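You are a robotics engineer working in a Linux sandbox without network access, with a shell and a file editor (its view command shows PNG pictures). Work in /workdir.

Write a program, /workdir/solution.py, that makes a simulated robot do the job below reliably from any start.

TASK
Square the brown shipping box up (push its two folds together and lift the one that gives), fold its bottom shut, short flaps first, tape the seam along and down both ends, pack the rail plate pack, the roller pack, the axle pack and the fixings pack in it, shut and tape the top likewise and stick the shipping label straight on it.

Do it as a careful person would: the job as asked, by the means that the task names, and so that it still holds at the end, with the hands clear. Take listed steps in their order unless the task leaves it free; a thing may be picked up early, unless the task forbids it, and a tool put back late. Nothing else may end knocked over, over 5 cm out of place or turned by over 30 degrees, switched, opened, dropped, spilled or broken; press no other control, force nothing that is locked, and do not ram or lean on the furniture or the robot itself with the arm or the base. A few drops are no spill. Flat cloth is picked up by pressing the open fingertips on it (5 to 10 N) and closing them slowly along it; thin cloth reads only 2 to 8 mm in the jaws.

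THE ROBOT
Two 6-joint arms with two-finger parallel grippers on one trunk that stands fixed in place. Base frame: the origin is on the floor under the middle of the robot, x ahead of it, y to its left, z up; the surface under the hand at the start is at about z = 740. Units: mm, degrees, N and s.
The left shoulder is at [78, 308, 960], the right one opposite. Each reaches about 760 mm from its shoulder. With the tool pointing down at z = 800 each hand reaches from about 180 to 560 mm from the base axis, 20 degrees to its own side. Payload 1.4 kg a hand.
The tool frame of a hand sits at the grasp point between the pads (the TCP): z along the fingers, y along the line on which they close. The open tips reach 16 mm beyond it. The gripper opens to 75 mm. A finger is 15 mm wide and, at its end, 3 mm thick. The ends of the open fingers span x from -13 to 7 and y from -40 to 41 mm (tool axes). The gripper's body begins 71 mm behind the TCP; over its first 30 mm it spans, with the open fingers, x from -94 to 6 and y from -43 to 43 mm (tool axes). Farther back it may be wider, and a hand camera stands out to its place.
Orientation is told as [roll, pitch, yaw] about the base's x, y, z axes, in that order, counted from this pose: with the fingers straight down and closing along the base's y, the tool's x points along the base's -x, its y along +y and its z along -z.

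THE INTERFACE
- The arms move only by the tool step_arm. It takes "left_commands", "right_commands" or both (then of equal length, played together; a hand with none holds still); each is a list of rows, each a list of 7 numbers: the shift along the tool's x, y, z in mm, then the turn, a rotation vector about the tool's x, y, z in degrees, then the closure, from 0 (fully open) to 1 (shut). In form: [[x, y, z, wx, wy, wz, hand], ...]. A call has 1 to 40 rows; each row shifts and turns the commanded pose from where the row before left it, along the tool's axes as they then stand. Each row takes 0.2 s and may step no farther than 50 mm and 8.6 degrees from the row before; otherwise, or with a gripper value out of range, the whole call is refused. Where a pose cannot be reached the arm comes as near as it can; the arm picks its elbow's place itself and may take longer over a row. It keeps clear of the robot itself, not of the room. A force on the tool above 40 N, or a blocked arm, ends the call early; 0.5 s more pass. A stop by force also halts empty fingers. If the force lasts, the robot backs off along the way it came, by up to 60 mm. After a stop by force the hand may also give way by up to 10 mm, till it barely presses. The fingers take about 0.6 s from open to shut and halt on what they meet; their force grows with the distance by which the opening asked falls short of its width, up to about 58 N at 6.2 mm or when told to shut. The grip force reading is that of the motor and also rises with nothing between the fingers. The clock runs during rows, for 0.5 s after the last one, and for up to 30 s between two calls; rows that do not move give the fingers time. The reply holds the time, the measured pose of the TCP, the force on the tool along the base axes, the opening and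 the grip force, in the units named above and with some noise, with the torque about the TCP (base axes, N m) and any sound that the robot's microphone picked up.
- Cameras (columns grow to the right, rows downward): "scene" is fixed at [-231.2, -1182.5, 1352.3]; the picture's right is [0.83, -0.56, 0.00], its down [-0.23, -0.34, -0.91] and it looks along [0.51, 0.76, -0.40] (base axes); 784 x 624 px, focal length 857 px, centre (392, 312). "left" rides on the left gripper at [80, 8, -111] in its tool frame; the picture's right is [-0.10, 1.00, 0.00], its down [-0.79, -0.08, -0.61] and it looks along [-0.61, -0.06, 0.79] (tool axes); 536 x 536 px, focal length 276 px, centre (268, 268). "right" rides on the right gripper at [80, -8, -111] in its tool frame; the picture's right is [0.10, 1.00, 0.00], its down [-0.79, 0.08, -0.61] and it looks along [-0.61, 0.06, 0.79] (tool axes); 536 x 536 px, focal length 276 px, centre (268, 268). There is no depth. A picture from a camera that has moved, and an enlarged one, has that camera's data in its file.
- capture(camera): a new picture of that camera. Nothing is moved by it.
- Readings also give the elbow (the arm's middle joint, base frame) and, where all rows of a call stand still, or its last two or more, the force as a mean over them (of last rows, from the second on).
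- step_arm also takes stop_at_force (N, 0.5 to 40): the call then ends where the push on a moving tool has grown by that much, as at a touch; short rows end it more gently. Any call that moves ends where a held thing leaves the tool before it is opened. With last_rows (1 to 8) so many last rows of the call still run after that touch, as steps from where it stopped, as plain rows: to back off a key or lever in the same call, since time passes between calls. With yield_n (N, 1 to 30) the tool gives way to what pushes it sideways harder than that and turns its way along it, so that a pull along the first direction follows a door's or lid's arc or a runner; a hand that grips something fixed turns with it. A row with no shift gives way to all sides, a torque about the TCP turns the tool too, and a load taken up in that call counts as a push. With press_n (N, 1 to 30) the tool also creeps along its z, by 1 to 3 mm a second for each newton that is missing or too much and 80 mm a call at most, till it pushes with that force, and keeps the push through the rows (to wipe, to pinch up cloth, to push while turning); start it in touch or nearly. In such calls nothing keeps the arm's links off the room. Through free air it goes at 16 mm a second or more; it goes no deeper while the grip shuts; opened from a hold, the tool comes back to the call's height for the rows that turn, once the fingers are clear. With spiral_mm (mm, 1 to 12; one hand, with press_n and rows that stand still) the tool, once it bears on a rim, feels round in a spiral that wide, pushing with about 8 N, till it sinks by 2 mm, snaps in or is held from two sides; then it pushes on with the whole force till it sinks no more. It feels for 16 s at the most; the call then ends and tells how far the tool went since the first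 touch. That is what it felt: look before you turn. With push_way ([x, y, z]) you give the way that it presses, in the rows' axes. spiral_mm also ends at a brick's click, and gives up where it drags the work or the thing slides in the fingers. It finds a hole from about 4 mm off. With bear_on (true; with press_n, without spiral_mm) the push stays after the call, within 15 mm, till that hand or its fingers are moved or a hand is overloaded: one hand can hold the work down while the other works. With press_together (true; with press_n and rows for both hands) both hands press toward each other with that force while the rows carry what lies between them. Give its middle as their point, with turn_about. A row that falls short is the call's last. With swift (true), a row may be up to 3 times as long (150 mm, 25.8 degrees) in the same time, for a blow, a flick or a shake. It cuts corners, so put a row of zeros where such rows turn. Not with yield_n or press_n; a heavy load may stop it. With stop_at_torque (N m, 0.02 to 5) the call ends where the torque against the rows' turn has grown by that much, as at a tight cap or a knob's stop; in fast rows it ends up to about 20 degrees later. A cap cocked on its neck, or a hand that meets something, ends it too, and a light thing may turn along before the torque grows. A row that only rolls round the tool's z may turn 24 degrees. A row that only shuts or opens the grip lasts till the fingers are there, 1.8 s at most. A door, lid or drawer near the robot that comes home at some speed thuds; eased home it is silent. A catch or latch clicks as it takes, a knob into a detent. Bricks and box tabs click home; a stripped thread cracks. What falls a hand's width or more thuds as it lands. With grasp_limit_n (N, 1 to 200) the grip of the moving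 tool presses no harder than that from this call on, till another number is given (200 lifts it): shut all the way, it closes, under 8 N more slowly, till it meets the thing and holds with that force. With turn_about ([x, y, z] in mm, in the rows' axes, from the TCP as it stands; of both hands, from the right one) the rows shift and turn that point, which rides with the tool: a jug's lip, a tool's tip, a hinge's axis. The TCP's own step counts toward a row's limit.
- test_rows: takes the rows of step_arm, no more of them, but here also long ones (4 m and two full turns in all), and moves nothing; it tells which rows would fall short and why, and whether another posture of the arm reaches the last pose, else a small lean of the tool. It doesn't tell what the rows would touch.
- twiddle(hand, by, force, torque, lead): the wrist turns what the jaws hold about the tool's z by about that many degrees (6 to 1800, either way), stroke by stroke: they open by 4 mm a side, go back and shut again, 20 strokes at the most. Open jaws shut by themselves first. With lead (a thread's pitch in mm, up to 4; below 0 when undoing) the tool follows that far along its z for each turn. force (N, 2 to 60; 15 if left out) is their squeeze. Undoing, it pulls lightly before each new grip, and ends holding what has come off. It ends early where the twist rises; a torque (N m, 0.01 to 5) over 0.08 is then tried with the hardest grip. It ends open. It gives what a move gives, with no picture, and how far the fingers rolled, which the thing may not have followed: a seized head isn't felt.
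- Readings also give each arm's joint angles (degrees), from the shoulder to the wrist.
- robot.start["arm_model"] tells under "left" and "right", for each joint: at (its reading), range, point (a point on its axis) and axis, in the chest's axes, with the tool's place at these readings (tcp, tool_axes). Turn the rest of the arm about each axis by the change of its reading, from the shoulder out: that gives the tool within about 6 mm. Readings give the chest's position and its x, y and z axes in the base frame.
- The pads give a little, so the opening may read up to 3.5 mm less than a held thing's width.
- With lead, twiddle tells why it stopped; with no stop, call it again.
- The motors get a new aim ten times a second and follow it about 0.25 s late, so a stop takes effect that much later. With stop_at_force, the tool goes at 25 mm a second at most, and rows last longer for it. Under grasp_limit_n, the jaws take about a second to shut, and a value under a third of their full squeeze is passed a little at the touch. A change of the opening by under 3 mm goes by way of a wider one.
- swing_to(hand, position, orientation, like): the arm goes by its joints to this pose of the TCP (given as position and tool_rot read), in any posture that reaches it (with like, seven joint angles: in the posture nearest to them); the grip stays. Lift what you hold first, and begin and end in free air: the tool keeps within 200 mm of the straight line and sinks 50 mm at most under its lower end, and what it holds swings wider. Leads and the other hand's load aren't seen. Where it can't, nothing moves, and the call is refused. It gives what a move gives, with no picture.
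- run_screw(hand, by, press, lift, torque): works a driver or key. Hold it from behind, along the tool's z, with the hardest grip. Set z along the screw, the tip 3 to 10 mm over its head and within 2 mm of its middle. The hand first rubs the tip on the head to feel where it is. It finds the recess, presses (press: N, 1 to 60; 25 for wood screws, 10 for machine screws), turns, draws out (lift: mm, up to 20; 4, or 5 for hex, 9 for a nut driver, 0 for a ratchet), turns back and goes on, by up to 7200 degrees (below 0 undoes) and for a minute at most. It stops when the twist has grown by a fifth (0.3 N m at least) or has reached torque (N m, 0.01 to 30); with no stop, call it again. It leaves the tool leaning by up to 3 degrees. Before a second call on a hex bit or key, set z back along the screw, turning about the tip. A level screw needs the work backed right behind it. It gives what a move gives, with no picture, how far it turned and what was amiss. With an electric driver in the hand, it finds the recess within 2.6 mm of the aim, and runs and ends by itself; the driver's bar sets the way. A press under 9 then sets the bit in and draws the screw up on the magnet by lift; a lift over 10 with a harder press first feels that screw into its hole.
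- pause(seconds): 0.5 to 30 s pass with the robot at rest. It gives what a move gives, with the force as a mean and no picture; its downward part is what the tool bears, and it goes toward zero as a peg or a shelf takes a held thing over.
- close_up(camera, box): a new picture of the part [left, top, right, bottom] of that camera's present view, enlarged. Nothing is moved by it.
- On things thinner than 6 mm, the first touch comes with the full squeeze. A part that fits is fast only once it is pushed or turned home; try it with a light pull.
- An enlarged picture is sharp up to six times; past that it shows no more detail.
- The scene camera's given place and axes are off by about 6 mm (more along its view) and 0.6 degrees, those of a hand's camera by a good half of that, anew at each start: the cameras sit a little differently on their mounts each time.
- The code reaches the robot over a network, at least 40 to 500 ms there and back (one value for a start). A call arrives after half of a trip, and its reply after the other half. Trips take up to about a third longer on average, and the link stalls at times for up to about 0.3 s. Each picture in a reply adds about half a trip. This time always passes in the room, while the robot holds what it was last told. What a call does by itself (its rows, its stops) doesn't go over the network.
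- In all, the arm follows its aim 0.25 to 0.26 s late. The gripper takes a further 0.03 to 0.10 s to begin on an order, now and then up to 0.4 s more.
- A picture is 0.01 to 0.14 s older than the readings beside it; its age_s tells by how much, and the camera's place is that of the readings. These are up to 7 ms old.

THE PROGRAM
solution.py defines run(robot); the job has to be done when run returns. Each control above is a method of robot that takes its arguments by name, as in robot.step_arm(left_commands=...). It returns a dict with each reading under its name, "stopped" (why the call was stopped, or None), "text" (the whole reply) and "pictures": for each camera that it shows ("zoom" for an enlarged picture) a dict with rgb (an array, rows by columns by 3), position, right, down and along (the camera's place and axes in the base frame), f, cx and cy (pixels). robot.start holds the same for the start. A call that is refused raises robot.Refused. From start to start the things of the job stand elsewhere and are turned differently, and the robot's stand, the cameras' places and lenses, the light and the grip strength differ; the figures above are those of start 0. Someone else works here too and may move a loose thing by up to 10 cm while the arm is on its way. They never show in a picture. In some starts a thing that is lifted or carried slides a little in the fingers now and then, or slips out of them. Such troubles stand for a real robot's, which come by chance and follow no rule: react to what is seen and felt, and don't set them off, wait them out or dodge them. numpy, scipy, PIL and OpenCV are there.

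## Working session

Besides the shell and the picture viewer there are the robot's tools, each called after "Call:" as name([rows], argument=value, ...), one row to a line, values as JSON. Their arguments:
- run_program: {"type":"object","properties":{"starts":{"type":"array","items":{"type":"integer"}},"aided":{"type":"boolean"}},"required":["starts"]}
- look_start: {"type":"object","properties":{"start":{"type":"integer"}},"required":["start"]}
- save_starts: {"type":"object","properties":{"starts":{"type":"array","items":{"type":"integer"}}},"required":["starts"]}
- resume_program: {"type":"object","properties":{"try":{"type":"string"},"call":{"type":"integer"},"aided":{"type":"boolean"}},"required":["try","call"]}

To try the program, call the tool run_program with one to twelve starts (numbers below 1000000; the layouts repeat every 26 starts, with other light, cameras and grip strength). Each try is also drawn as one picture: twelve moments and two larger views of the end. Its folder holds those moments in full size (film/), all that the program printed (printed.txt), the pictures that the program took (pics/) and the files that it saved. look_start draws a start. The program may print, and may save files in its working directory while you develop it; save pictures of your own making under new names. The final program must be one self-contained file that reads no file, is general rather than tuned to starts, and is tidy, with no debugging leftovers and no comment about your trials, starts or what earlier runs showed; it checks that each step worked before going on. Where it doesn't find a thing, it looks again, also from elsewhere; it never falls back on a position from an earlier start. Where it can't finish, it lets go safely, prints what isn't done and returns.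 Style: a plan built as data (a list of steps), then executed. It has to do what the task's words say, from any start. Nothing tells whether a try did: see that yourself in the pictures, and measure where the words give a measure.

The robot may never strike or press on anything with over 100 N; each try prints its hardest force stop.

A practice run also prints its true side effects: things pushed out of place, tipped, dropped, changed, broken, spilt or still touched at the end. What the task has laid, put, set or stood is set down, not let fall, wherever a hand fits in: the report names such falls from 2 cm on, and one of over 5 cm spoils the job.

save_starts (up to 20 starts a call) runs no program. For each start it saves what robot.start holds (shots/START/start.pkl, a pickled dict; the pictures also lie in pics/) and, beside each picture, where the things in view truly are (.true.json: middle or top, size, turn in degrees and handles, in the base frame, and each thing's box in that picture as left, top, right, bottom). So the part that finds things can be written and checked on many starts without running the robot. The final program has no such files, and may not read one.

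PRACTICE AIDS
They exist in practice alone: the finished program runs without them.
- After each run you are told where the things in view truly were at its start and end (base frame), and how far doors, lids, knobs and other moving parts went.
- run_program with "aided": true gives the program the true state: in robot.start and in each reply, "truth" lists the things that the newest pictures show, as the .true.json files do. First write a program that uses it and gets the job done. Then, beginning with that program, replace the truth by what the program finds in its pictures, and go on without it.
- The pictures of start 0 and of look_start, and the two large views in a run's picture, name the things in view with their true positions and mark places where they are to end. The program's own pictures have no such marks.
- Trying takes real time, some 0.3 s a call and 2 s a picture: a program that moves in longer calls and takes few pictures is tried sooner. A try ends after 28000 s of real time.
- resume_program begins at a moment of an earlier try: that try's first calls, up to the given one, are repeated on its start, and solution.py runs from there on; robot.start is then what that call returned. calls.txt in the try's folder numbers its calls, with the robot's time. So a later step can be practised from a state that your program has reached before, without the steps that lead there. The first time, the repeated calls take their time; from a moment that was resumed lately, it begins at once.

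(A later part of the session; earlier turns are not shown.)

Call:
run_program(starts=[76,77,78,79,81,83,84,86,97,98,101,116], aided=true)

```text
start 76: the program ran to its end; ended at 1074 s after 569 calls; force stops 0; side effects: none; picture: runs/069_start76/film.png
truly, at the start (base frame, mm): rail plate pack middle [432.0, 3.0, 754.0], turned 6.0 degrees; brown shipping box inside top [351.0, -189.0, 828.0], turned -72.0 degrees; roller pack middle [521.0, 268.0, 755.0], turned -154.0 degrees; axle pack middle [486.0, 103.0, 751.0], turned -82.0 degrees; fixings pack middle [405.0, 198.0, 757.0], turned 130.0 degrees; shipping label middle [624.0, 65.0, 815.0], turned -84.0 degrees; brown shipping box left bottom flap middle [297.0, -170.0, 749.0], turned to 0.0 degrees (shut 90.0, open 0.0); brown shipping box front bottom flap middle [305.0, -205.0, 742.0], turned to 0.0 degrees (shut 90.0, open 0.0); brown shipping box left wall middle [383.0, -142.0, 749.0], turned to 2.0 degrees (shut 90.0, open 0.0); brown shipping box back bottom flap middle [358.0, -366.0, 752.0], turned to 0.0 degrees (shut 90.0, open 0.0); brown shipping box back wall middle [447.0, -336.0, 752.0], turned to 178.0 degrees (shut 90.0, open 0.0); brown shipping box left top flap middle [468.0, -114.0, 749.0], turned to 0.0 degrees (shut 90.0, open 0.0); brown shipping box front top flap middle [483.0, -146.0, 742.0], turned to 0.0 degrees (shut 90.0, open 0.0); brown shipping box right bottom flap middle [373.0, -398.0, 745.0], turned to -0.0 degrees (shut 90.0, open 0.0); brown shipping box right wall middle [458.0, -370.0, 745.0], turned to 2.0 degrees (shut 90.0, open 0.0); brown shipping box back top flap middle [536.0, -307.0, 752.0], turned to 0.0 degrees (shut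 90.0, open 0.0)
truly, at the end (base frame, mm): brown shipping box middle [456.0, -100.0, 792.0], turned -59.0 degrees; shipping label middle [336.0, -165.0, 845.0], turned -149.0 degrees; brown shipping box right top flap middle [423.0, -215.0, 839.0], turned to 89.9 degrees (shut 90.0, open 0.0); brown shipping box back top flap middle [347.0, -172.0, 843.0], turned to 90.2 degrees (shut 90.0, open 0.0); brown shipping box right wall middle [446.0, -252.0, 792.0], turned to 88.2 degrees (shut 90.0, open 0.0); brown shipping box back wall middle [310.0, -194.0, 792.0], turned to 91.8 degrees (shut 90.0, open 0.0); red tape gun middle [466.0, -599.0, 769.0], turned 10.0 degrees; brown shipping box front top flap middle [419.0, -123.0, 843.0], turned to 90.2 degrees (shut 90.0, open 0.0); brown shipping box left top flap middle [343.0, -79.0, 837.0], turned to 93.4 degrees (shut 90.0, open 0.0); brown shipping box left wall middle [320.0, -43.0, 792.0], turned to 88.2 degrees (shut 90.0, open 0.0)
truly, parts that move: brown shipping box left bottom flap turns from 90 (shut) to 0 (open) degrees: 0 at the start, 0 to 152.9 on the way, 89.7 at the end; brown shipping box front bottom flap turns from 90 (shut) to 0 (open) degrees: 0 at the start, 0 to 90.4 on the way, 90 at the end; brown shipping box left wall turns from 90 (shut) to 0 (open) degrees: 2 at the start, 2 to 132.9 on the way, 88.2 at the end; brown shipping box back bottom flap turns from 90 (shut) to 0 (open) degrees: 0 at the start, 0 to 90.3 on the way, 90 at the end; brown shipping box back wall turns from 90 (shut) to 0 (open) degrees: 178 at the start, 47.1 to 178 on the way, 91.8 at the end; brown shipping box left top flap turns from 90 (shut) to 0 (open) degrees: 0 at the start, 0 to 153.7 on the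 way, 93.4 at the end; brown shipping box front top flap turns from 90 (shut) to 0 (open) degrees: 0 at the start, -2.6 to 90.4 on the way, 90.2 at the end; brown shipping box right bottom flap turns from 90 (shut) to 0 (open) degrees: -0 at the start, -0 to 151.6 on the way, 89.7 at the end

start 77: the program ran to its end; ended at 1063 s after 540 calls; force stops 0; side effects: none; picture: runs/069_start77/film.png
truly, at the start (base frame, mm): brown shipping box middle [395.0, -215.0, 742.0], turned -90.0 degrees; rail plate pack middle [345.0, -25.0, 754.0], turned 0.0 degrees; brown shipping box inside top [350.0, -215.0, 828.0], turned -90.0 degrees; roller pack middle [312.0, 68.0, 755.0], turned -3.0 degrees; axle pack middle [482.0, 81.0, 751.0], turned -14.0 degrees; fixings pack middle [341.0, 200.0, 757.0], turned 5.0 degrees; shipping label middle [570.0, 20.0, 815.0], turned -90.0 degrees; brown shipping box left wall middle [395.0, -180.0, 749.0], turned to 2.0 degrees (shut 90.0, open 0.0); brown shipping box front bottom flap middle [301.0, -215.0, 742.0], turned to 0.0 degrees (shut 90.0, open 0.0); brown shipping box left bottom flap middle [305.0, -180.0, 749.0], turned to 0.0 degrees (shut 90.0, open 0.0); brown shipping box back wall middle [395.0, -385.0, 752.0], turned to 178.0 degrees (shut 90.0, open 0.0); brown shipping box back bottom flap middle [301.0, -385.0, 752.0], turned to 0.0 degrees (shut 90.0, open 0.0); brown shipping box front top flap middle [489.0, -215.0, 742.0], turned to 0.0 degrees (shut 90.0, open 0.0); brown shipping box left top flap middle [485.0, -180.0, 749.0], turned to 0.0 degrees (shut 90.0, open 0.0); brown shipping box right wall middle [395.0, -420.0, 745.0], turned to 2.0 degrees (shut 90.0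, open 0.0); brown shipping box back top flap middle [489.0, -385.0, 752.0], turned to 0.0 degrees (shut 90.0, open 0.0)
truly, at the end (base frame, mm): brown shipping box middle [462.0, -155.0, 792.0], turned -63.0 degrees; shipping label middle [335.0, -212.0, 845.0], turned -153.0 degrees; brown shipping box right top flap middle [420.0, -267.0, 839.0], turned to 89.9 degrees (shut 90.0, open 0.0); brown shipping box back top flap middle [348.0, -219.0, 843.0], turned to 90.0 degrees (shut 90.0, open 0.0); brown shipping box right wall middle [441.0, -305.0, 792.0], turned to 88.2 degrees (shut 90.0, open 0.0); brown shipping box back wall middle [310.0, -238.0, 792.0], turned to 91.8 degrees (shut 90.0, open 0.0); brown shipping box front top flap middle [424.0, -174.0, 843.0], turned to 90.2 degrees (shut 90.0, open 0.0); brown shipping box left top flap middle [351.0, -126.0, 838.0], turned to 91.9 degrees (shut 90.0, open 0.0); red tape gun middle [421.0, -644.0, 769.0], turned 10.0 degrees; brown shipping box left wall middle [331.0, -88.0, 792.0], turned to 88.2 degrees (shut 90.0, open 0.0)
truly, parts that move: brown shipping box left wall turns from 90 (shut) to 0 (open) degrees: 2 at the start, 2 to 132.5 on the way, 88.2 at the end; brown shipping box front bottom flap turns from 90 (shut) to 0 (open) degrees: 0 at the start, 0 to 90.4 on the way, 90 at the end; brown shipping box left bottom flap turns from 90 (shut) to 0 (open) degrees: 0 at the start, 0 to 153 on the way, 89.7 at the end; brown shipping box back wall turns from 90 (shut) to 0 (open) degrees: 178 at the start, 47.5 to 178 on the way, 91.8 at the end; brown shipping box back bottom flap turns from 90 (shut) to 0 (open) degrees: 0 at the start, 0 to 90.3 on the way, 90 at the end; brown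 shipping box front top flap turns from 90 (shut) to 0 (open) degrees: 0 at the start, -1.1 to 90.3 on the way, 90.2 at the end; brown shipping box left top flap turns from 90 (shut) to 0 (open) degrees: 0 at the start, 0 to 151.2 on the way, 91.9 at the end; brown shipping box right wall turns from 90 (shut) to 0 (open) degrees: 2 at the start, 2 to 132.5 on the way, 88.2 at the end

start 78: the program ran to its end; ended at 1222 s after 608 calls; force stops 0; side effects: none; picture: runs/069_start78/film.png
truly, at the start (base frame, mm): brown shipping box middle [432.0, -244.0, 742.0], turned -62.0 degrees; rail plate pack middle [416.0, 10.0, 754.0], turned 92.0 degrees; brown shipping box inside top [393.0, -265.0, 828.0], turned -62.0 degrees; roller pack middle [324.0, 101.0, 755.0], turned 178.0 degrees; axle pack middle [361.0, 211.0, 751.0], turned -130.0 degrees; fixings pack middle [565.0, 173.0, 757.0], turned 147.0 degrees; shipping label middle [651.0, 13.0, 815.0], turned -81.0 degrees; brown shipping box left bottom flap middle [336.0, -256.0, 749.0], turned to 0.0 degrees (shut 90.0, open 0.0); brown shipping box front bottom flap middle [350.0, -288.0, 742.0], turned to 0.0 degrees (shut 90.0, open 0.0); brown shipping box left wall middle [416.0, -213.0, 749.0], turned to 2.0 degrees (shut 90.0, open 0.0); brown shipping box left top flap middle [495.0, -170.0, 749.0], turned to 0.0 degrees (shut 90.0, open 0.0); brown shipping box front top flap middle [515.0, -199.0, 742.0], turned to 0.0 degrees (shut 90.0, open 0.0); brown shipping box back bottom flap middle [430.0, -438.0, 752.0], turned to 0.0 degrees (shut 90.0, open 0.0); brown shipping box back wall middle [513.0, -394.0, 752.0], turned to 178.0 degrees (shut 90.0, open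 0.0); brown shipping box right bottom flap middle [450.0, -467.0, 745.0], turned to -0.0 degrees (shut 90.0, open 0.0); brown shipping box right wall middle [529.0, -425.0, 745.0], turned to 2.0 degrees (shut 90.0, open 0.0)
truly, at the end (base frame, mm): brown shipping box middle [455.0, -102.0, 792.0], turned -60.0 degrees; shipping label middle [334.0, -167.0, 845.0], turned -151.0 degrees; brown shipping box right top flap middle [420.0, -216.0, 839.0], turned to 89.9 degrees (shut 90.0, open 0.0); brown shipping box back top flap middle [345.0, -172.0, 843.0], turned to 90.2 degrees (shut 90.0, open 0.0); brown shipping box right wall middle [443.0, -253.0, 792.0], turned to 88.2 degrees (shut 90.0, open 0.0); brown shipping box back wall middle [308.0, -194.0, 792.0], turned to 91.8 degrees (shut 90.0, open 0.0); brown shipping box front top flap middle [418.0, -123.0, 843.0], turned to 90.2 degrees (shut 90.0, open 0.0); red tape gun middle [472.0, -625.0, 769.0], turned -10.0 degrees; brown shipping box left top flap middle [343.0, -79.0, 836.0], turned to 93.8 degrees (shut 90.0, open 0.0); brown shipping box left wall middle [320.0, -43.0, 792.0], turned to 88.2 degrees (shut 90.0, open 0.0); brown shipping box back bottom flap middle [345.0, -172.0, 742.0], turned to 90.0 degrees (shut 90.0, open 0.0)
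truly, parts that move: brown shipping box left bottom flap turns from 90 (shut) to 0 (open) degrees: 0 at the start, 0 to 155 on the way, 89.7 at the end; brown shipping box front bottom flap turns from 90 (shut) to 0 (open) degrees: 0 at the start, 0 to 90.4 on the way, 90 at the end; brown shipping box left wall turns from 90 (shut) to 0 (open) degrees: 2 at the start, 2 to 134.9 on the way, 88.2 at the end; brown shipping box left top flap turns from 90 (shut) to 0 (open) degrees: 0 at the start, 0 to 154.7 on the way, 93.8 at the end; brown shipping box front top flap turns from 90 (shut) to 0 (open) degrees: 0 at the start, -6.3 to 90.4 on the way, 90.2 at the end; brown shipping box back bottom flap turns from 90 (shut) to 0 (open) degrees: 0 at the start, 0 to 90.3 on the way, 90 at the end; brown shipping box back wall turns from 90 (shut) to 0 (open) degrees: 178 at the start, 45.1 to 178 on the way, 91.8 at the end; brown shipping box right bottom flap turns from 90 (shut) to 0 (open) degrees: -0 at the start, -0 to 152.4 on the way, 89.7 at the end

start 79: the program ran to its end; ended at 502 s after 242 calls; force stops 0; side effects: order back bottom is still touched; order gun is still touched; picture: runs/069_start79/film.png
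truly, at the start (base frame, mm): brown shipping box middle [423.0, -149.0, 742.0], turned -66.0 degrees; rail plate pack middle [363.0, 20.0, 754.0], turned -1.0 degrees; brown shipping box inside top [382.0, -167.0, 828.0], turned -66.0 degrees; roller pack middle [373.0, 118.0, 755.0], turned -116.0 degrees; axle pack middle [506.0, 112.0, 751.0], turned -135.0 degrees; fixings pack middle [469.0, 275.0, 757.0], turned 101.0 degrees; shipping label middle [623.0, 0.0, 815.0], turned -60.0 degrees; brown shipping box left bottom flap middle [326.0, -153.0, 749.0], turned to 0.0 degrees (shut 90.0, open 0.0); brown shipping box front bottom flap middle [337.0, -187.0, 742.0], turned to 0.0 degrees (shut 90.0, open 0.0); brown shipping box left wall middle [409.0, -117.0, 749.0], turned to 2.0 degrees (shut 90.0, open 0.0); brown shipping box back bottom flap middle [405.0, -342.0, 752.0], turned to 0.0 degrees (shut 90.0, open 0.0); brown shipping box left top flap middle [491.0, -81.0, 749.0], turned to 0.0 degrees (shut 90.0, open 0.0); brown shipping box front top flap middle [509.0, -111.0, 742.0], turned to 0.0 degrees (shut 90.0, open 0.0); brown shipping box back wall middle [491.0, -305.0, 752.0], turned to 178.0 degrees (shut 90.0, open 0.0); brown shipping box right bottom flap middle [423.0, -373.0, 745.0], turned to -0.0 degrees (shut 90.0, open 0.0); brown shipping box right wall middle [505.0, -337.0, 745.0], turned to 2.0 degrees (shut 90.0, open 0.0)
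truly, at the end (base frame, mm): brown shipping box middle [342.0, -175.0, 876.0], turned -56.0 degrees; rail plate pack middle [388.0, 379.0, 754.0], turned 14.0 degrees; brown shipping box inside top [414.0, -126.0, 921.0], turned -56.0 degrees; roller pack middle [373.0, 296.0, 755.0], turned 179.0 degrees; axle pack middle [514.0, 393.0, 751.0], turned -168.0 degrees; shipping label middle [623.0, 0.0, 815.0], turned -60.0 degrees; brown shipping box back bottom flap middle [454.0, -107.0, 927.0], turned to 90.2 degrees (shut 90.0, open 0.0); brown shipping box left bottom flap middle [370.0, -65.0, 921.0], turned to 93.1 degrees (shut 90.0, open 0.0); red tape gun middle [224.0, -417.0, 1280.0], turned -27.0 degrees; brown shipping box back wall middle [490.0, -83.0, 876.0], turned to 92.3 degrees (shut 90.0, open 0.0); brown shipping box left wall middle [348.0, -28.0, 876.0], turned to 87.7 degrees (shut 90.0, open 0.0); brown shipping box front bottom flap middle [378.0, -151.0, 927.0], turned to 90.3 degrees (shut 90.0, open 0.0); brown shipping box right bottom flap middle [462.0, -193.0, 921.0], turned to 92.9 degrees (shut 90.0, open 0.0); brown shipping box left top flap middle [348.0, -28.0, 787.0], turned to -0.0 degrees (shut 90.0, open 0.0); brown shipping box right wall middle [485.0, -230.0, 876.0], turned to 87.7 degrees (shut 90.0, open 0.0); brown shipping box front top flap middle [343.0, -175.0, 783.0], turned to 0.2 degrees (shut 90.0, open 0.0)
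truly, parts that move: brown shipping box left bottom flap turns from 90 (shut) to 0 (open) degrees: 0 at the start, 0 to 153 on the way, 93.1 at the end; brown shipping box front bottom flap turns from 90 (shut) to 0 (open) degrees: 0 at the start, 0 to 90.4 on the way, 90.3 at the end; brown shipping box left wall turns from 90 (shut) to 0 (open) degrees: 2 at the start, 2 to 132.9 on the way, 87.7 at the end; brown shipping box back bottom flap turns from 90 (shut) to 0 (open) degrees: 0 at the start, 0 to 90.4 on the way, 90.2 at the end; brown shipping box left top flap turns from 90 (shut) to 0 (open) degrees: 0 at the start, 0 to 0 on the way, -0 at the end; brown shipping box front top flap turns from 90 (shut) to 0 (open) degrees: 0 at the start, -3.8 to 1.5 on the way, 0.2 at the end; brown shipping box back wall turns from 90 (shut) to 0 (open) degrees: 178 at the start, 47.1 to 178 on the way, 92.3 at the end; brown shipping box right bottom flap turns from 90 (shut) to 0 (open) degrees: -0 at the start, -0 to 153 on the way, 92.9 at the end

start 81: the program ran to its end; ended at 1067 s after 569 calls; force stops 0; side effects: none; picture: runs/069_start81/film.png
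truly, at the start (base frame, mm): brown shipping box middle [355.0, -178.0, 742.0], turned -64.0 degrees; rail plate pack middle [306.0, 54.0, 754.0], turned 5.0 degrees; brown shipping box inside top [315.0, -198.0, 828.0], turned -64.0 degrees; roller pack middle [380.0, 291.0, 755.0], turned 10.0 degrees; axle pack middle [373.0, 153.0, 751.0], turned 159.0 degrees; fixings pack middle [564.0, 251.0, 757.0], turned -46.0 degrees; shipping label middle [518.0, 55.0, 815.0], turned -70.0 degrees; brown shipping box left wall middle [340.0, -146.0, 749.0], turned to 2.0 degrees (shut 90.0, open 0.0); brown shipping box left bottom flap middle [259.0, -186.0, 749.0], turned to 0.0 degrees (shut 90.0, open 0.0); brown shipping box front bottom flap middle [271.0, -220.0, 742.0], turned to 0.0 degrees (shut 90.0, open 0.0); brown shipping box left top flap middle [420.0, -106.0, 749.0], turned to 0.0 degrees (shut 90.0, open 0.0); brown shipping box front top flap middle [439.0, -136.0, 742.0], turned to 0.0 degrees (shut 90.0, open 0.0); brown shipping box back wall middle [431.0, -330.0, 752.0], turned to 178.0 degrees (shut 90.0, open 0.0); brown shipping box back bottom flap middle [347.0, -372.0, 752.0], turned to 0.0 degrees (shut 90.0, open 0.0); brown shipping box back top flap middle [515.0, -288.0, 752.0], turned to 0.0 degrees (shut 90.0, open 0.0); brown shipping box right wall middle [447.0, -362.0, 745.0], turned to 2.0 degrees (shut 90.0, open 0.0)
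truly, at the end (base frame, mm): brown shipping box middle [459.0, -156.0, 792.0], turned -63.0 degrees; shipping label middle [336.0, -218.0, 845.0], turned -153.0 degrees; brown shipping box right top flap middle [417.0, -268.0, 839.0], turned to 89.9 degrees (shut 90.0, open 0.0); brown shipping box back top flap middle [345.0, -219.0, 843.0], turned to 90.1 degrees (shut 90.0, open 0.0); brown shipping box right wall middle [438.0, -306.0, 792.0], turned to 88.2 degrees (shut 90.0, open 0.0); brown shipping box back wall middle [307.0, -239.0, 792.0], turned to 91.8 degrees (shut 90.0, open 0.0); brown shipping box front top flap middle [421.0, -175.0, 843.0], turned to 90.2 degrees (shut 90.0, open 0.0); brown shipping box left top flap middle [348.0, -127.0, 836.0], turned to 93.8 degrees (shut 90.0, open 0.0); red tape gun middle [486.0, -571.0, 769.0], turned 7.0 degrees; label feeder middle [543.0, 64.0, 777.0], turned -70.0 degrees
truly, parts that move: brown shipping box left wall turns from 90 (shut) to 0 (open) degrees: 2 at the start, 2 to 133.9 on the way, 88.2 at the end; brown shipping box left bottom flap turns from 90 (shut) to 0 (open) degrees: 0 at the start, 0 to 154.1 on the way, 89.7 at the end; brown shipping box front bottom flap turns from 90 (shut) to 0 (open) degrees: 0 at the start, 0 to 90.4 on the way, 90 at the end; brown shipping box left top flap turns from 90 (shut) to 0 (open) degrees: 0 at the start, 0 to 94 on the way, 93.8 at the end; brown shipping box front top flap turns from 90 (shut) to 0 (open) degrees: 0 at the start, -3.5 to 90.4 on the way, 90.2 at the end; brown shipping box back wall turns from 90 (shut) to 0 (open) degrees: 178 at the start, 46.1 to 178 on the way, 91.8 at the end; brown shipping box back bottom flap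 turns from 90 (shut) to 0 (open) degrees: 0 at the start, 0 to 90.4 on the way, 90 at the end; brown shipping box back top flap turns from 90 (shut) to 0 (open) degrees: 0 at the start, -0.2 to 90.3 on the way, 90.1 at the end

start 83: the program ran to its end; ended at 1245 s after 600 calls; force stops 0; side effects: none; picture: runs/069_start83/film.png
truly, at the start (base frame, mm): rail plate pack middle [358.0, -52.0, 754.0], turned 3.0 degrees; brown shipping box inside top [381.0, -218.0, 828.0], turned -90.0 degrees; roller pack middle [463.0, 91.0, 755.0], turned 62.0 degrees; axle pack middle [310.0, 47.0, 751.0], turned 154.0 degrees; fixings pack middle [288.0, 204.0, 757.0], turned 114.0 degrees; shipping label middle [554.0, 93.0, 815.0], turned -93.0 degrees; brown shipping box front bottom flap middle [332.0, -218.0, 742.0], turned to 0.0 degrees (shut 90.0, open 0.0); brown shipping box left bottom flap middle [336.0, -183.0, 749.0], turned to 0.0 degrees (shut 90.0, open 0.0); brown shipping box back bottom flap middle [331.0, -388.0, 752.0], turned to 0.0 degrees (shut 90.0, open 0.0); brown shipping box left wall middle [426.0, -183.0, 749.0], turned to 2.0 degrees (shut 90.0, open 0.0); brown shipping box back wall middle [424.0, -388.0, 752.0], turned to 178.0 degrees (shut 90.0, open 0.0); brown shipping box right bottom flap middle [334.0, -423.0, 745.0], turned to -0.0 degrees (shut 90.0, open 0.0); brown shipping box right wall middle [424.0, -424.0, 745.0], turned to 2.0 degrees (shut 90.0, open 0.0); brown shipping box left top flap middle [516.0, -184.0, 749.0], turned to 0.0 degrees (shut 90.0, open 0.0); brown shipping box front top flap middle [519.0, -219.0, 742.0], turned to 0.0 degrees (shut 90.0, open 0.0); brown shipping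 box back top flap middle [518.0, -389.0, 752.0], turned to 0.0 degrees (shut 90.0, open 0.0)
truly, at the end (base frame, mm): brown shipping box middle [450.0, -100.0, 792.0], turned -59.0 degrees; shipping label middle [331.0, -164.0, 845.0], turned -150.0 degrees; brown shipping box right top flap middle [415.0, -214.0, 839.0], turned to 90.0 degrees (shut 90.0, open 0.0); brown shipping box back top flap middle [340.0, -170.0, 843.0], turned to 90.1 degrees (shut 90.0, open 0.0); brown shipping box right wall middle [438.0, -251.0, 792.0], turned to 88.2 degrees (shut 90.0, open 0.0); brown shipping box back wall middle [303.0, -193.0, 792.0], turned to 91.8 degrees (shut 90.0, open 0.0); brown shipping box front top flap middle [412.0, -122.0, 843.0], turned to 90.3 degrees (shut 90.0, open 0.0); brown shipping box left top flap middle [337.0, -78.0, 836.0], turned to 94.1 degrees (shut 90.0, open 0.0); label feeder middle [580.0, 91.0, 777.0], turned -93.0 degrees; brown shipping box left wall middle [314.0, -41.0, 792.0], turned to 88.2 degrees (shut 90.0, open 0.0); red tape gun middle [490.0, -644.0, 769.0], turned 2.0 degrees
truly, parts that move: brown shipping box front bottom flap turns from 90 (shut) to 0 (open) degrees: 0 at the start, -1.5 to 90.4 on the way, 90 at the end; brown shipping box left bottom flap turns from 90 (shut) to 0 (open) degrees: 0 at the start, 0 to 153.8 on the way, 89.7 at the end; brown shipping box back bottom flap turns from 90 (shut) to 0 (open) degrees: 0 at the start, -1.5 to 90.4 on the way, 90 at the end; brown shipping box left wall turns from 90 (shut) to 0 (open) degrees: 2 at the start, 2 to 133.4 on the way, 88.2 at the end; brown shipping box back wall turns from 90 (shut) to 0 (open) degrees: 178 at the start, 46.6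 to 178 on the way, 91.8 at the end; brown shipping box right bottom flap turns from 90 (shut) to 0 (open) degrees: -0 at the start, -0 to 152.7 on the way, 89.7 at the end; brown shipping box right wall turns from 90 (shut) to 0 (open) degrees: 2 at the start, 2 to 133.4 on the way, 88.2 at the end; brown shipping box left top flap turns from 90 (shut) to 0 (open) degrees: 0 at the start, 0 to 154.6 on the way, 94.1 at the end

start 84: the program ran to its end; ended at 1072 s after 584 calls; force stops 0; side effects: none; picture: runs/069_start84/film.png
truly, at the start (base frame, mm): rail plate pack middle [488.0, -43.0, 754.0], turned -8.0 degrees; brown shipping box inside top [450.0, -215.0, 828.0], turned -90.0 degrees; roller pack middle [476.0, 213.0, 755.0], turned 67.0 degrees; axle pack middle [557.0, 86.0, 751.0], turned 163.0 degrees; fixings pack middle [449.0, 74.0, 757.0], turned -143.0 degrees; shipping label middle [670.0, 20.0, 815.0], turned -90.0 degrees; brown shipping box left bottom flap middle [405.0, -180.0, 749.0], turned to 0.0 degrees (shut 90.0, open 0.0); brown shipping box front bottom flap middle [401.0, -215.0, 742.0], turned to 0.0 degrees (shut 90.0, open 0.0); brown shipping box left wall middle [495.0, -180.0, 749.0], turned to 2.0 degrees (shut 90.0, open 0.0); brown shipping box back bottom flap middle [401.0, -385.0, 752.0], turned to 0.0 degrees (shut 90.0, open 0.0); brown shipping box right bottom flap middle [405.0, -420.0, 745.0], turned to -0.0 degrees (shut 90.0, open 0.0); brown shipping box back wall middle [495.0, -385.0, 752.0], turned to 178.0 degrees (shut 90.0, open 0.0); brown shipping box left top flap middle [585.0, -180.0, 749.0], turned to 0.0 degrees (shut 90.0, open 0.0); brown shipping box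 front top flap middle [589.0, -215.0, 742.0], turned to 0.0 degrees (shut 90.0, open 0.0); brown shipping box right wall middle [495.0, -420.0, 745.0], turned to 2.0 degrees (shut 90.0, open 0.0); brown shipping box back top flap middle [589.0, -385.0, 752.0], turned to 0.0 degrees (shut 90.0, open 0.0)
truly, at the end (base frame, mm): brown shipping box middle [475.0, -95.0, 792.0], turned -59.0 degrees; shipping label middle [351.0, -161.0, 845.0], turned -149.0 degrees; brown shipping box right top flap middle [443.0, -211.0, 839.0], turned to 90.0 degrees (shut 90.0, open 0.0); brown shipping box back top flap middle [367.0, -168.0, 843.0], turned to 90.1 degrees (shut 90.0, open 0.0); brown shipping box right wall middle [466.0, -247.0, 792.0], turned to 88.2 degrees (shut 90.0, open 0.0); brown shipping box back wall middle [330.0, -190.0, 792.0], turned to 91.8 degrees (shut 90.0, open 0.0); brown shipping box front top flap middle [439.0, -118.0, 843.0], turned to 90.3 degrees (shut 90.0, open 0.0); brown shipping box left top flap middle [363.0, -75.0, 837.0], turned to 93.3 degrees (shut 90.0, open 0.0); brown shipping box left wall middle [339.0, -39.0, 792.0], turned to 88.2 degrees (shut 90.0, open 0.0); red tape gun middle [522.0, -637.0, 769.0], turned 12.0 degrees
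truly, parts that move: brown shipping box left bottom flap turns from 90 (shut) to 0 (open) degrees: 0 at the start, 0 to 153.8 on the way, 89.7 at the end; brown shipping box front bottom flap turns from 90 (shut) to 0 (open) degrees: 0 at the start, -0.4 to 90.4 on the way, 90 at the end; brown shipping box left wall turns from 90 (shut) to 0 (open) degrees: 2 at the start, 2 to 134.1 on the way, 88.2 at the end; brown shipping box back bottom flap turns from 90 (shut) to 0 (open) degrees: 0 at the start, -0.4 to 90.3 on the way, 90 at the end; brown shipping box right bottom flap turns from 90 (shut) to 0 (open) degrees: -0 at the start, -0 to 151.8 on the way, 89.7 at the end; brown shipping box back wall turns from 90 (shut) to 0 (open) degrees: 178 at the start, 45.9 to 178 on the way, 91.8 at the end; brown shipping box left top flap turns from 90 (shut) to 0 (open) degrees: 0 at the start, 0 to 153.5 on the way, 93.3 at the end; brown shipping box front top flap turns from 90 (shut) to 0 (open) degrees: 0 at the start, -4.3 to 90.4 on the way, 90.3 at the end

start 86: the program ran to its end; ended at 1001 s after 523 calls; force stops 0; side effects: none; picture: runs/069_start86/film.png
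truly, at the start (base frame, mm): rail plate pack middle [313.0, 127.0, 754.0], turned 159.0 degrees; brown shipping box inside top [360.0, -248.0, 828.0], turned -83.0 degrees; roller pack middle [460.0, 74.0, 755.0], turned -85.0 degrees; axle pack middle [342.0, -18.0, 751.0], turned 143.0 degrees; fixings pack middle [447.0, 243.0, 757.0], turned 100.0 degrees; shipping label middle [559.0, 5.0, 815.0], turned -98.0 degrees; brown shipping box left bottom flap middle [311.0, -218.0, 749.0], turned to 0.0 degrees (shut 90.0, open 0.0); brown shipping box front bottom flap middle [311.0, -254.0, 742.0], turned to 0.0 degrees (shut 90.0, open 0.0); brown shipping box left wall middle [400.0, -208.0, 749.0], turned to 2.0 degrees (shut 90.0, open 0.0); brown shipping box left top flap middle [490.0, -198.0, 749.0], turned to 0.0 degrees (shut 90.0, open 0.0); brown shipping box front top flap middle [498.0, -232.0, 742.0], turned to 0.0 degrees (shut 90.0, open 0.0); brown shipping box back bottom flap middle [330.0, -422.0, 752.0], turned to 0.0 degrees (shut 90.0, open 0.0); brown shipping box back wall middle [424.0, -412.0, 752.0], turned to 178.0 degrees (shut 90.0, open 0.0); brown shipping box right bottom flap middle [338.0, -457.0, 745.0], turned to -0.0 degrees (shut 90.0, open 0.0); brown shipping box right wall middle [428.0, -447.0, 745.0], turned to 2.0 degrees (shut 90.0, open 0.0); brown shipping box back top flap middle [517.0, -401.0, 752.0], turned to 0.0 degrees (shut 90.0, open 0.0)
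truly, at the end (base frame, mm): brown shipping box middle [444.0, -21.0, 792.0], turned -92.0 degrees; rail plate pack middle [388.0, -41.0, 761.0], turned 85.0 degrees; axle pack middle [328.0, -18.0, 788.0], turned 85.0 degrees; fixings pack middle [388.0, -26.0, 792.0], turned 87.0 degrees; shipping label middle [559.0, 5.0, 815.0], turned -98.0 degrees; brown shipping box left top flap middle [362.0, 58.0, 835.0], turned to 95.3 degrees (shut 90.0, open 0.0); brown shipping box left wall middle [362.0, 101.0, 792.0], turned to 87.8 degrees (shut 90.0, open 0.0); brown shipping box back top flap middle [271.0, -20.0, 886.0], turned to 0.1 degrees (shut 90.0, open 0.0); brown shipping box front top flap middle [444.0, -21.0, 886.0], turned to 0.1 degrees (shut 90.0, open 0.0); red tape gun middle [455.0, -504.0, 769.0], turned 40.0 degrees; brown shipping box right top flap middle [353.0, -103.0, 857.0], turned to 65.7 degrees (shut 90.0, open 0.0); brown shipping box back wall middle [271.0, -20.0, 792.0], turned to 92.2 degrees (shut 90.0, open 0.0); brown shipping box right wall middle [353.0, -142.0, 792.0], turned to 87.8 degrees (shut 90.0, open 0.0); brown shipping box front bottom flap middle [401.0, -19.0, 742.0], turned to 90.0 degrees (shut 90.0, open 0.0)
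truly, parts that move: brown shipping box left bottom flap turns from 90 (shut) to 0 (open) degrees: 0 at the start, 0 to 154.2 on the way, 89.7 at the end; brown shipping box front bottom flap turns from 90 (shut) to 0 (open) degrees: 0 at the start, -1.5 to 90.4 on the way, 90 at the end; brown shipping box left wall turns from 90 (shut) to 0 (open) degrees: 2 at the start, 2 to 132.9 on the way, 87.8 at the end; brown shipping box left top flap turns from 90 (shut) to 0 (open) degrees: 0 at the start, 0 to 155.9 on the way, 95.3 at the end; brown shipping box front top flap turns from 90 (shut) to 0 (open) degrees: 0 at the start, -4.8 to 1.2 on the way, 0.1 at the end; brown shipping box back bottom flap turns from 90 (shut) to 0 (open) degrees: 0 at the start, -1.5 to 90.4 on the way, 90 at the end; brown shipping box back wall turns from 90 (shut) to 0 (open) degrees: 178 at the start, 47.1 to 178 on the way, 92.2 at the end; brown shipping box right bottom flap turns from 90 (shut) to 0 (open) degrees: -0 at the start, -0 to 153.2 on the way, 89.7 at the end

start 97: the program ran to its end; ended at 1159 s after 574 calls; force stops 0; side effects: none; picture: runs/069_start97/film.png
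truly, at the start (base frame, mm): brown shipping box middle [495.0, -165.0, 742.0], turned -90.0 degrees; rail plate pack middle [466.0, 56.0, 754.0], turned -139.0 degrees; brown shipping box inside top [450.0, -165.0, 828.0], turned -90.0 degrees; roller pack middle [584.0, 218.0, 755.0], turned 150.0 degrees; axle pack middle [428.0, 258.0, 751.0], turned 18.0 degrees; fixings pack middle [353.0, 27.0, 757.0], turned -92.0 degrees; shipping label middle [670.0, 70.0, 815.0], turned -90.0 degrees; brown shipping box front bottom flap middle [401.0, -165.0, 742.0], turned to 0.0 degrees (shut 90.0, open 0.0); brown shipping box left bottom flap middle [405.0, -130.0, 749.0], turned to 0.0 degrees (shut 90.0, open 0.0); brown shipping box back bottom flap middle [401.0, -335.0, 752.0], turned to 0.0 degrees (shut 90.0, open 0.0); brown shipping box right bottom flap middle [405.0, -370.0, 745.0], turned to -0.0 degrees (shut 90.0, open 0.0); brown shipping box left wall middle [495.0, -130.0, 749.0], turned to 2.0 degrees (shut 90.0, open 0.0); brown shipping box back wall middle [495.0, -335.0, 752.0], turned to 178.0 degrees (shut 90.0, open 0.0); brown shipping box right wall middle [495.0, -370.0, 745.0], turned to 2.0 degrees (shut 90.0, open 0.0); brown shipping box front top flap middle [589.0, -165.0, 742.0], turned to 0.0 degrees (shut 90.0, open 0.0); brown shipping box left top flap middle [585.0, -130.0, 749.0], turned to 0.0 degrees (shut 90.0, open 0.0)
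truly, at the end (base frame, mm): brown shipping box middle [477.0, -98.0, 792.0], turned -59.0 degrees; shipping label middle [354.0, -161.0, 846.0], turned -150.0 degrees; brown shipping box right top flap middle [442.0, -213.0, 839.0], turned to 89.9 degrees (shut 90.0, open 0.0); brown shipping box back top flap middle [367.0, -169.0, 843.0], turned to 90.2 degrees (shut 90.0, open 0.0); brown shipping box right wall middle [465.0, -249.0, 792.0], turned to 88.2 degrees (shut 90.0, open 0.0); brown shipping box back wall middle [330.0, -191.0, 792.0], turned to 91.8 degrees (shut 90.0, open 0.0); brown shipping box front top flap middle [440.0, -120.0, 843.0], turned to 90.2 degrees (shut 90.0, open 0.0); red tape gun middle [523.0, -586.0, 769.0], turned 12.0 degrees; brown shipping box left top flap middle [364.0, -76.0, 836.0], turned to 93.6 degrees (shut 90.0, open 0.0); brown shipping box left wall middle [341.0, -40.0, 792.0], turned to 88.2 degrees (shut 90.0, open 0.0); brown shipping box back bottom flap middle [367.0, -169.0, 742.0], turned to 90.0 degrees (shut 90.0, open 0.0)
truly, parts that move: brown shipping box front bottom flap turns from 90 (shut) to 0 (open) degrees: 0 at the start, -1.3 to 90.4 on the way, 90 at the end; brown shipping box left bottom flap turns from 90 (shut) to 0 (open) degrees: 0 at the start, 0 to 153.5 on the way, 89.7 at the end; brown shipping box back bottom flap turns from 90 (shut) to 0 (open) degrees: 0 at the start, -1.5 to 90.4 on the way, 90 at the end; brown shipping box right bottom flap turns from 90 (shut) to 0 (open) degrees: -0 at the start, -0 to 153.5 on the way, 89.7 at the end; brown shipping box left wall turns from 90 (shut) to 0 (open) degrees: 2 at the start, 2 to 134.1 on the way, 88.2 at the end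; brown shipping box back wall turns from 90 (shut) to 0 (open) degrees: 178 at the start, 45.9 to 178 on the way, 91.8 at the end; brown shipping box right wall turns from 90 (shut) to 0 (open) degrees: 2 at the start, 2 to 134.1 on the way, 88.2 at the end; brown shipping box front top flap turns from 90 (shut) to 0 (open) degrees: 0 at the start, -3.6 to 90.3 on the way, 90.2 at the end

start 98: the program ran to its end; ended at 1103 s after 596 calls; force stops 0; side effects: none; picture: runs/069_start98/film.png
truly, at the start (base frame, mm): brown shipping box middle [513.0, -197.0, 742.0], turned -91.0 degrees; rail plate pack middle [435.0, -27.0, 754.0], turned -176.0 degrees; brown shipping box inside top [468.0, -197.0, 828.0], turned -91.0 degrees; roller pack middle [408.0, 117.0, 755.0], turned -87.0 degrees; axle pack middle [668.0, 134.0, 751.0], turned -26.0 degrees; fixings pack middle [505.0, 78.0, 757.0], turned 142.0 degrees; shipping label middle [692.0, -60.0, 815.0], turned -91.0 degrees; brown shipping box left bottom flap middle [423.0, -161.0, 749.0], turned to 0.0 degrees (shut 90.0, open 0.0); brown shipping box front bottom flap middle [419.0, -196.0, 742.0], turned to 0.0 degrees (shut 90.0, open 0.0); brown shipping box left wall middle [513.0, -162.0, 749.0], turned to 2.0 degrees (shut 90.0, open 0.0); brown shipping box back bottom flap middle [417.0, -366.0, 752.0], turned to 0.0 degrees (shut 90.0, open 0.0); brown shipping box right bottom flap middle [421.0, -401.0, 745.0], turned to -0.0 degrees (shut 90.0, open 0.0); brown shipping box back wall middle [511.0, -367.0, 752.0], turned to 178.0 degrees (shut 90.0, open 0.0); brown shipping box left top flap middle [603.0, -163.0, 749.0], turned to 0.0 degrees (shut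 90.0, open 0.0); brown shipping box front top flap middle [607.0, -198.0, 742.0], turned to 0.0 degrees (shut 90.0, open 0.0); brown shipping box right wall middle [511.0, -402.0, 745.0], turned to 2.0 degrees (shut 90.0, open 0.0)
truly, at the end (base frame, mm): brown shipping box middle [468.0, -102.0, 792.0], turned -58.0 degrees; shipping label middle [348.0, -171.0, 845.0], turned -148.0 degrees; brown shipping box right top flap middle [436.0, -217.0, 839.0], turned to 89.9 degrees (shut 90.0, open 0.0); brown shipping box back top flap middle [360.0, -175.0, 843.0], turned to 90.2 degrees (shut 90.0, open 0.0); brown shipping box right wall middle [460.0, -254.0, 792.0], turned to 88.2 degrees (shut 90.0, open 0.0); brown shipping box back wall middle [323.0, -198.0, 792.0], turned to 91.8 degrees (shut 90.0, open 0.0); brown shipping box front top flap middle [432.0, -125.0, 843.0], turned to 90.2 degrees (shut 90.0, open 0.0); brown shipping box left top flap middle [355.0, -82.0, 836.0], turned to 93.6 degrees (shut 90.0, open 0.0); brown shipping box left wall middle [332.0, -46.0, 792.0], turned to 88.2 degrees (shut 90.0, open 0.0)
truly, parts that move: brown shipping box left bottom flap turns from 90 (shut) to 0 (open) degrees: 0 at the start, 0 to 154.3 on the way, 89.7 at the end; brown shipping box front bottom flap turns from 90 (shut) to 0 (open) degrees: 0 at the start, -1.5 to 90.4 on the way, 90 at the end; brown shipping box left wall turns from 90 (shut) to 0 (open) degrees: 2 at the start, 2 to 134 on the way, 88.2 at the end; brown shipping box back bottom flap turns from 90 (shut) to 0 (open) degrees: 0 at the start, -1.4 to 90.4 on the way, 90 at the end; brown shipping box right bottom flap turns from 90 (shut) to 0 (open) degrees: -0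 at the start, -0 to 154.4 on the way, 89.7 at the end; brown shipping box back wall turns from 90 (shut) to 0 (open) degrees: 178 at the start, 46 to 178 on the way, 91.8 at the end; brown shipping box left top flap turns from 90 (shut) to 0 (open) degrees: 0 at the start, 0 to 153.9 on the way, 93.6 at the end; brown shipping box front top flap turns from 90 (shut) to 0 (open) degrees: 0 at the start, -1.1 to 90.3 on the way, 90.2 at the end

start 101: the program ran to its end; ended at 1465 s after 623 calls; force stops 0; side effects: none; picture: runs/069_start101/film.png
truly, at the start (base frame, mm): rail plate pack middle [459.0, 122.0, 754.0], turned 1.0 degrees; brown shipping box inside top [326.0, -260.0, 828.0], turned -83.0 degrees; roller pack middle [395.0, -57.0, 755.0], turned 72.0 degrees; axle pack middle [634.0, -212.0, 751.0], turned -79.0 degrees; fixings pack middle [374.0, 208.0, 757.0], turned 175.0 degrees; shipping label middle [521.0, 4.0, 815.0], turned -87.0 degrees; brown shipping box front bottom flap middle [277.0, -267.0, 742.0], turned to 0.0 degrees (shut 90.0, open 0.0); brown shipping box left bottom flap middle [277.0, -231.0, 749.0], turned to 0.0 degrees (shut 90.0, open 0.0); brown shipping box left wall middle [366.0, -220.0, 749.0], turned to 2.0 degrees (shut 90.0, open 0.0); brown shipping box back bottom flap middle [299.0, -435.0, 752.0], turned to 0.0 degrees (shut 90.0, open 0.0); brown shipping box back wall middle [392.0, -423.0, 752.0], turned to 178.0 degrees (shut 90.0, open 0.0); brown shipping box left top flap middle [455.0, -208.0, 749.0], turned to 0.0 degrees (shut 90.0, open 0.0); brown shipping box right bottom flap middle [307.0, -469.0, 745.0], turned to -0.0 degrees (shut 90.0, open 0.0); brown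 shipping box front top flap middle [464.0, -243.0, 742.0], turned to 0.0 degrees (shut 90.0, open 0.0); brown shipping box right wall middle [397.0, -458.0, 745.0], turned to 2.0 degrees (shut 90.0, open 0.0); brown shipping box back top flap middle [485.0, -411.0, 752.0], turned to 0.0 degrees (shut 90.0, open 0.0)
truly, at the end (base frame, mm): brown shipping box middle [468.0, -155.0, 792.0], turned -63.0 degrees; shipping label middle [342.0, -212.0, 845.0], turned -154.0 degrees; brown shipping box right top flap middle [426.0, -267.0, 839.0], turned to 89.9 degrees (shut 90.0, open 0.0); brown shipping box back top flap middle [354.0, -218.0, 843.0], turned to 90.1 degrees (shut 90.0, open 0.0); brown shipping box right wall middle [447.0, -305.0, 792.0], turned to 88.1 degrees (shut 90.0, open 0.0); brown shipping box back wall middle [316.0, -237.0, 792.0], turned to 91.9 degrees (shut 90.0, open 0.0); brown shipping box front top flap middle [430.0, -174.0, 843.0], turned to 90.2 degrees (shut 90.0, open 0.0); brown shipping box right bottom flap middle [426.0, -267.0, 745.0], turned to 89.7 degrees (shut 90.0, open 0.0); brown shipping box left top flap middle [358.0, -125.0, 836.0], turned to 94.3 degrees (shut 90.0, open 0.0); brown shipping box back bottom flap middle [354.0, -218.0, 742.0], turned to 90.0 degrees (shut 90.0, open 0.0)
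truly, parts that move: brown shipping box front bottom flap turns from 90 (shut) to 0 (open) degrees: 0 at the start, -1.5 to 90.4 on the way, 90 at the end; brown shipping box left bottom flap turns from 90 (shut) to 0 (open) degrees: 0 at the start, 0 to 153.9 on the way, 89.7 at the end; brown shipping box left wall turns from 90 (shut) to 0 (open) degrees: 2 at the start, 2 to 132.4 on the way, 88.1 at the end; brown shipping box back bottom flap turns from 90 (shut) to 0 (open) degrees: 0 at the start, -1.5 to 90.4 on the way, 90 at the end; brown shipping box back wall turns from 90 (shut) to 0 (open) degrees: 178 at the start, 47.6 to 178 on the way, 91.9 at the end; brown shipping box left top flap turns from 90 (shut) to 0 (open) degrees: 0 at the start, 0 to 155 on the way, 94.3 at the end; brown shipping box right bottom flap turns from 90 (shut) to 0 (open) degrees: -0 at the start, -0 to 151.7 on the way, 89.7 at the end; brown shipping box front top flap turns from 90 (shut) to 0 (open) degrees: 0 at the start, -4.5 to 90.4 on the way, 90.2 at the end

start 116: the program ran to its end; ended at 1108 s after 558 calls; force stops 0; side effects: none; picture: runs/069_start116/film.png
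truly, at the start (base frame, mm): rail plate pack middle [352.0, 151.0, 754.0], turned -126.0 degrees; brown shipping box inside top [408.0, -290.0, 828.0], turned -84.0 degrees; roller pack middle [374.0, -76.0, 755.0], turned -114.0 degrees; axle pack middle [467.0, 166.0, 751.0], turned 61.0 degrees; fixings pack middle [565.0, 219.0, 757.0], turned 138.0 degrees; shipping label middle [509.0, 27.0, 815.0], turned -92.0 degrees; brown shipping box left bottom flap middle [359.0, -260.0, 749.0], turned to 0.0 degrees (shut 90.0, open 0.0); brown shipping box front bottom flap middle [359.0, -295.0, 742.0], turned to 0.0 degrees (shut 90.0, open 0.0); brown shipping box left wall middle [449.0, -251.0, 749.0], turned to 2.0 degrees (shut 90.0, open 0.0); brown shipping box back bottom flap middle [376.0, -464.0, 752.0], turned to 0.0 degrees (shut 90.0, open 0.0); brown shipping box left top flap middle [538.0, -242.0, 749.0], turned to 0.0 degrees (shut 90.0, open 0.0); brown shipping box back wall middle [470.0, -455.0, 752.0], turned to 178.0 degrees (shut 90.0, open 0.0); brown shipping box front top flap middle [546.0, -276.0, 742.0], turned to 0.0 degrees (shut 90.0, open 0.0); brown shipping box right bottom flap middle [384.0, -499.0, 745.0], turned to -0.0 degrees (shut 90.0, open 0.0); brown shipping box right wall middle [473.0, -490.0, 745.0], turned to 2.0 degrees (shut 90.0, open 0.0); brown shipping box back top flap middle [563.0, -445.0, 752.0], turned to 0.0 degrees (shut 90.0, open 0.0)
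truly, at the end (base frame, mm): brown shipping box middle [454.0, -107.0, 792.0], turned -62.0 degrees; shipping label middle [331.0, -164.0, 845.0], turned -153.0 degrees; brown shipping box right top flap middle [415.0, -220.0, 839.0], turned to 89.9 degrees (shut 90.0, open 0.0); brown shipping box back top flap middle [341.0, -173.0, 843.0], turned to 90.0 degrees (shut 90.0, open 0.0); brown shipping box right wall middle [436.0, -257.0, 792.0], turned to 88.2 degrees (shut 90.0, open 0.0); brown shipping box back wall middle [303.0, -193.0, 792.0], turned to 91.8 degrees (shut 90.0, open 0.0); brown shipping box front top flap middle [416.0, -127.0, 843.0], turned to 90.2 degrees (shut 90.0, open 0.0); brown shipping box left top flap middle [343.0, -80.0, 836.0], turned to 94.4 degrees (shut 90.0, open 0.0); brown shipping box left wall middle [321.0, -43.0, 792.0], turned to 88.2 degrees (shut 90.0, open 0.0); label feeder middle [535.0, 26.0, 777.0], turned -92.0 degrees
truly, parts that move: brown shipping box left bottom flap turns from 90 (shut) to 0 (open) degrees: 0 at the start, 0 to 153.4 on the way, 89.7 at the end; brown shipping box front bottom flap turns from 90 (shut) to 0 (open) degrees: 0 at the start, -1.5 to 90.4 on the way, 90 at the end; brown shipping box left wall turns from 90 (shut) to 0 (open) degrees: 2 at the start, 2 to 133.2 on the way, 88.2 at the end; brown shipping box back bottom flap turns from 90 (shut) to 0 (open) degrees: 0 at the start, -1.5 to 90.4 on the way, 90 at the end; brown shipping box left top flap turns from 90 (shut) to 0 (open) degrees: 0 at the start, 0 to 155 on the way, 94.4 at the end; brown shipping box back wall turns from 90 (shut) to 0 (open) degrees: 178 at the start, 46.8 to 178 on the way, 91.8 at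 the end; brown shipping box front top flap turns from 90 (shut) to 0 (open) degrees: 0 at the start, -3.7 to 90.4 on the way, 90.2 at the end; brown shipping box right bottom flap turns from 90 (shut) to 0 (open) degrees: -0 at the start, -0 to 152.4 on the way, 89.7 at the end
```

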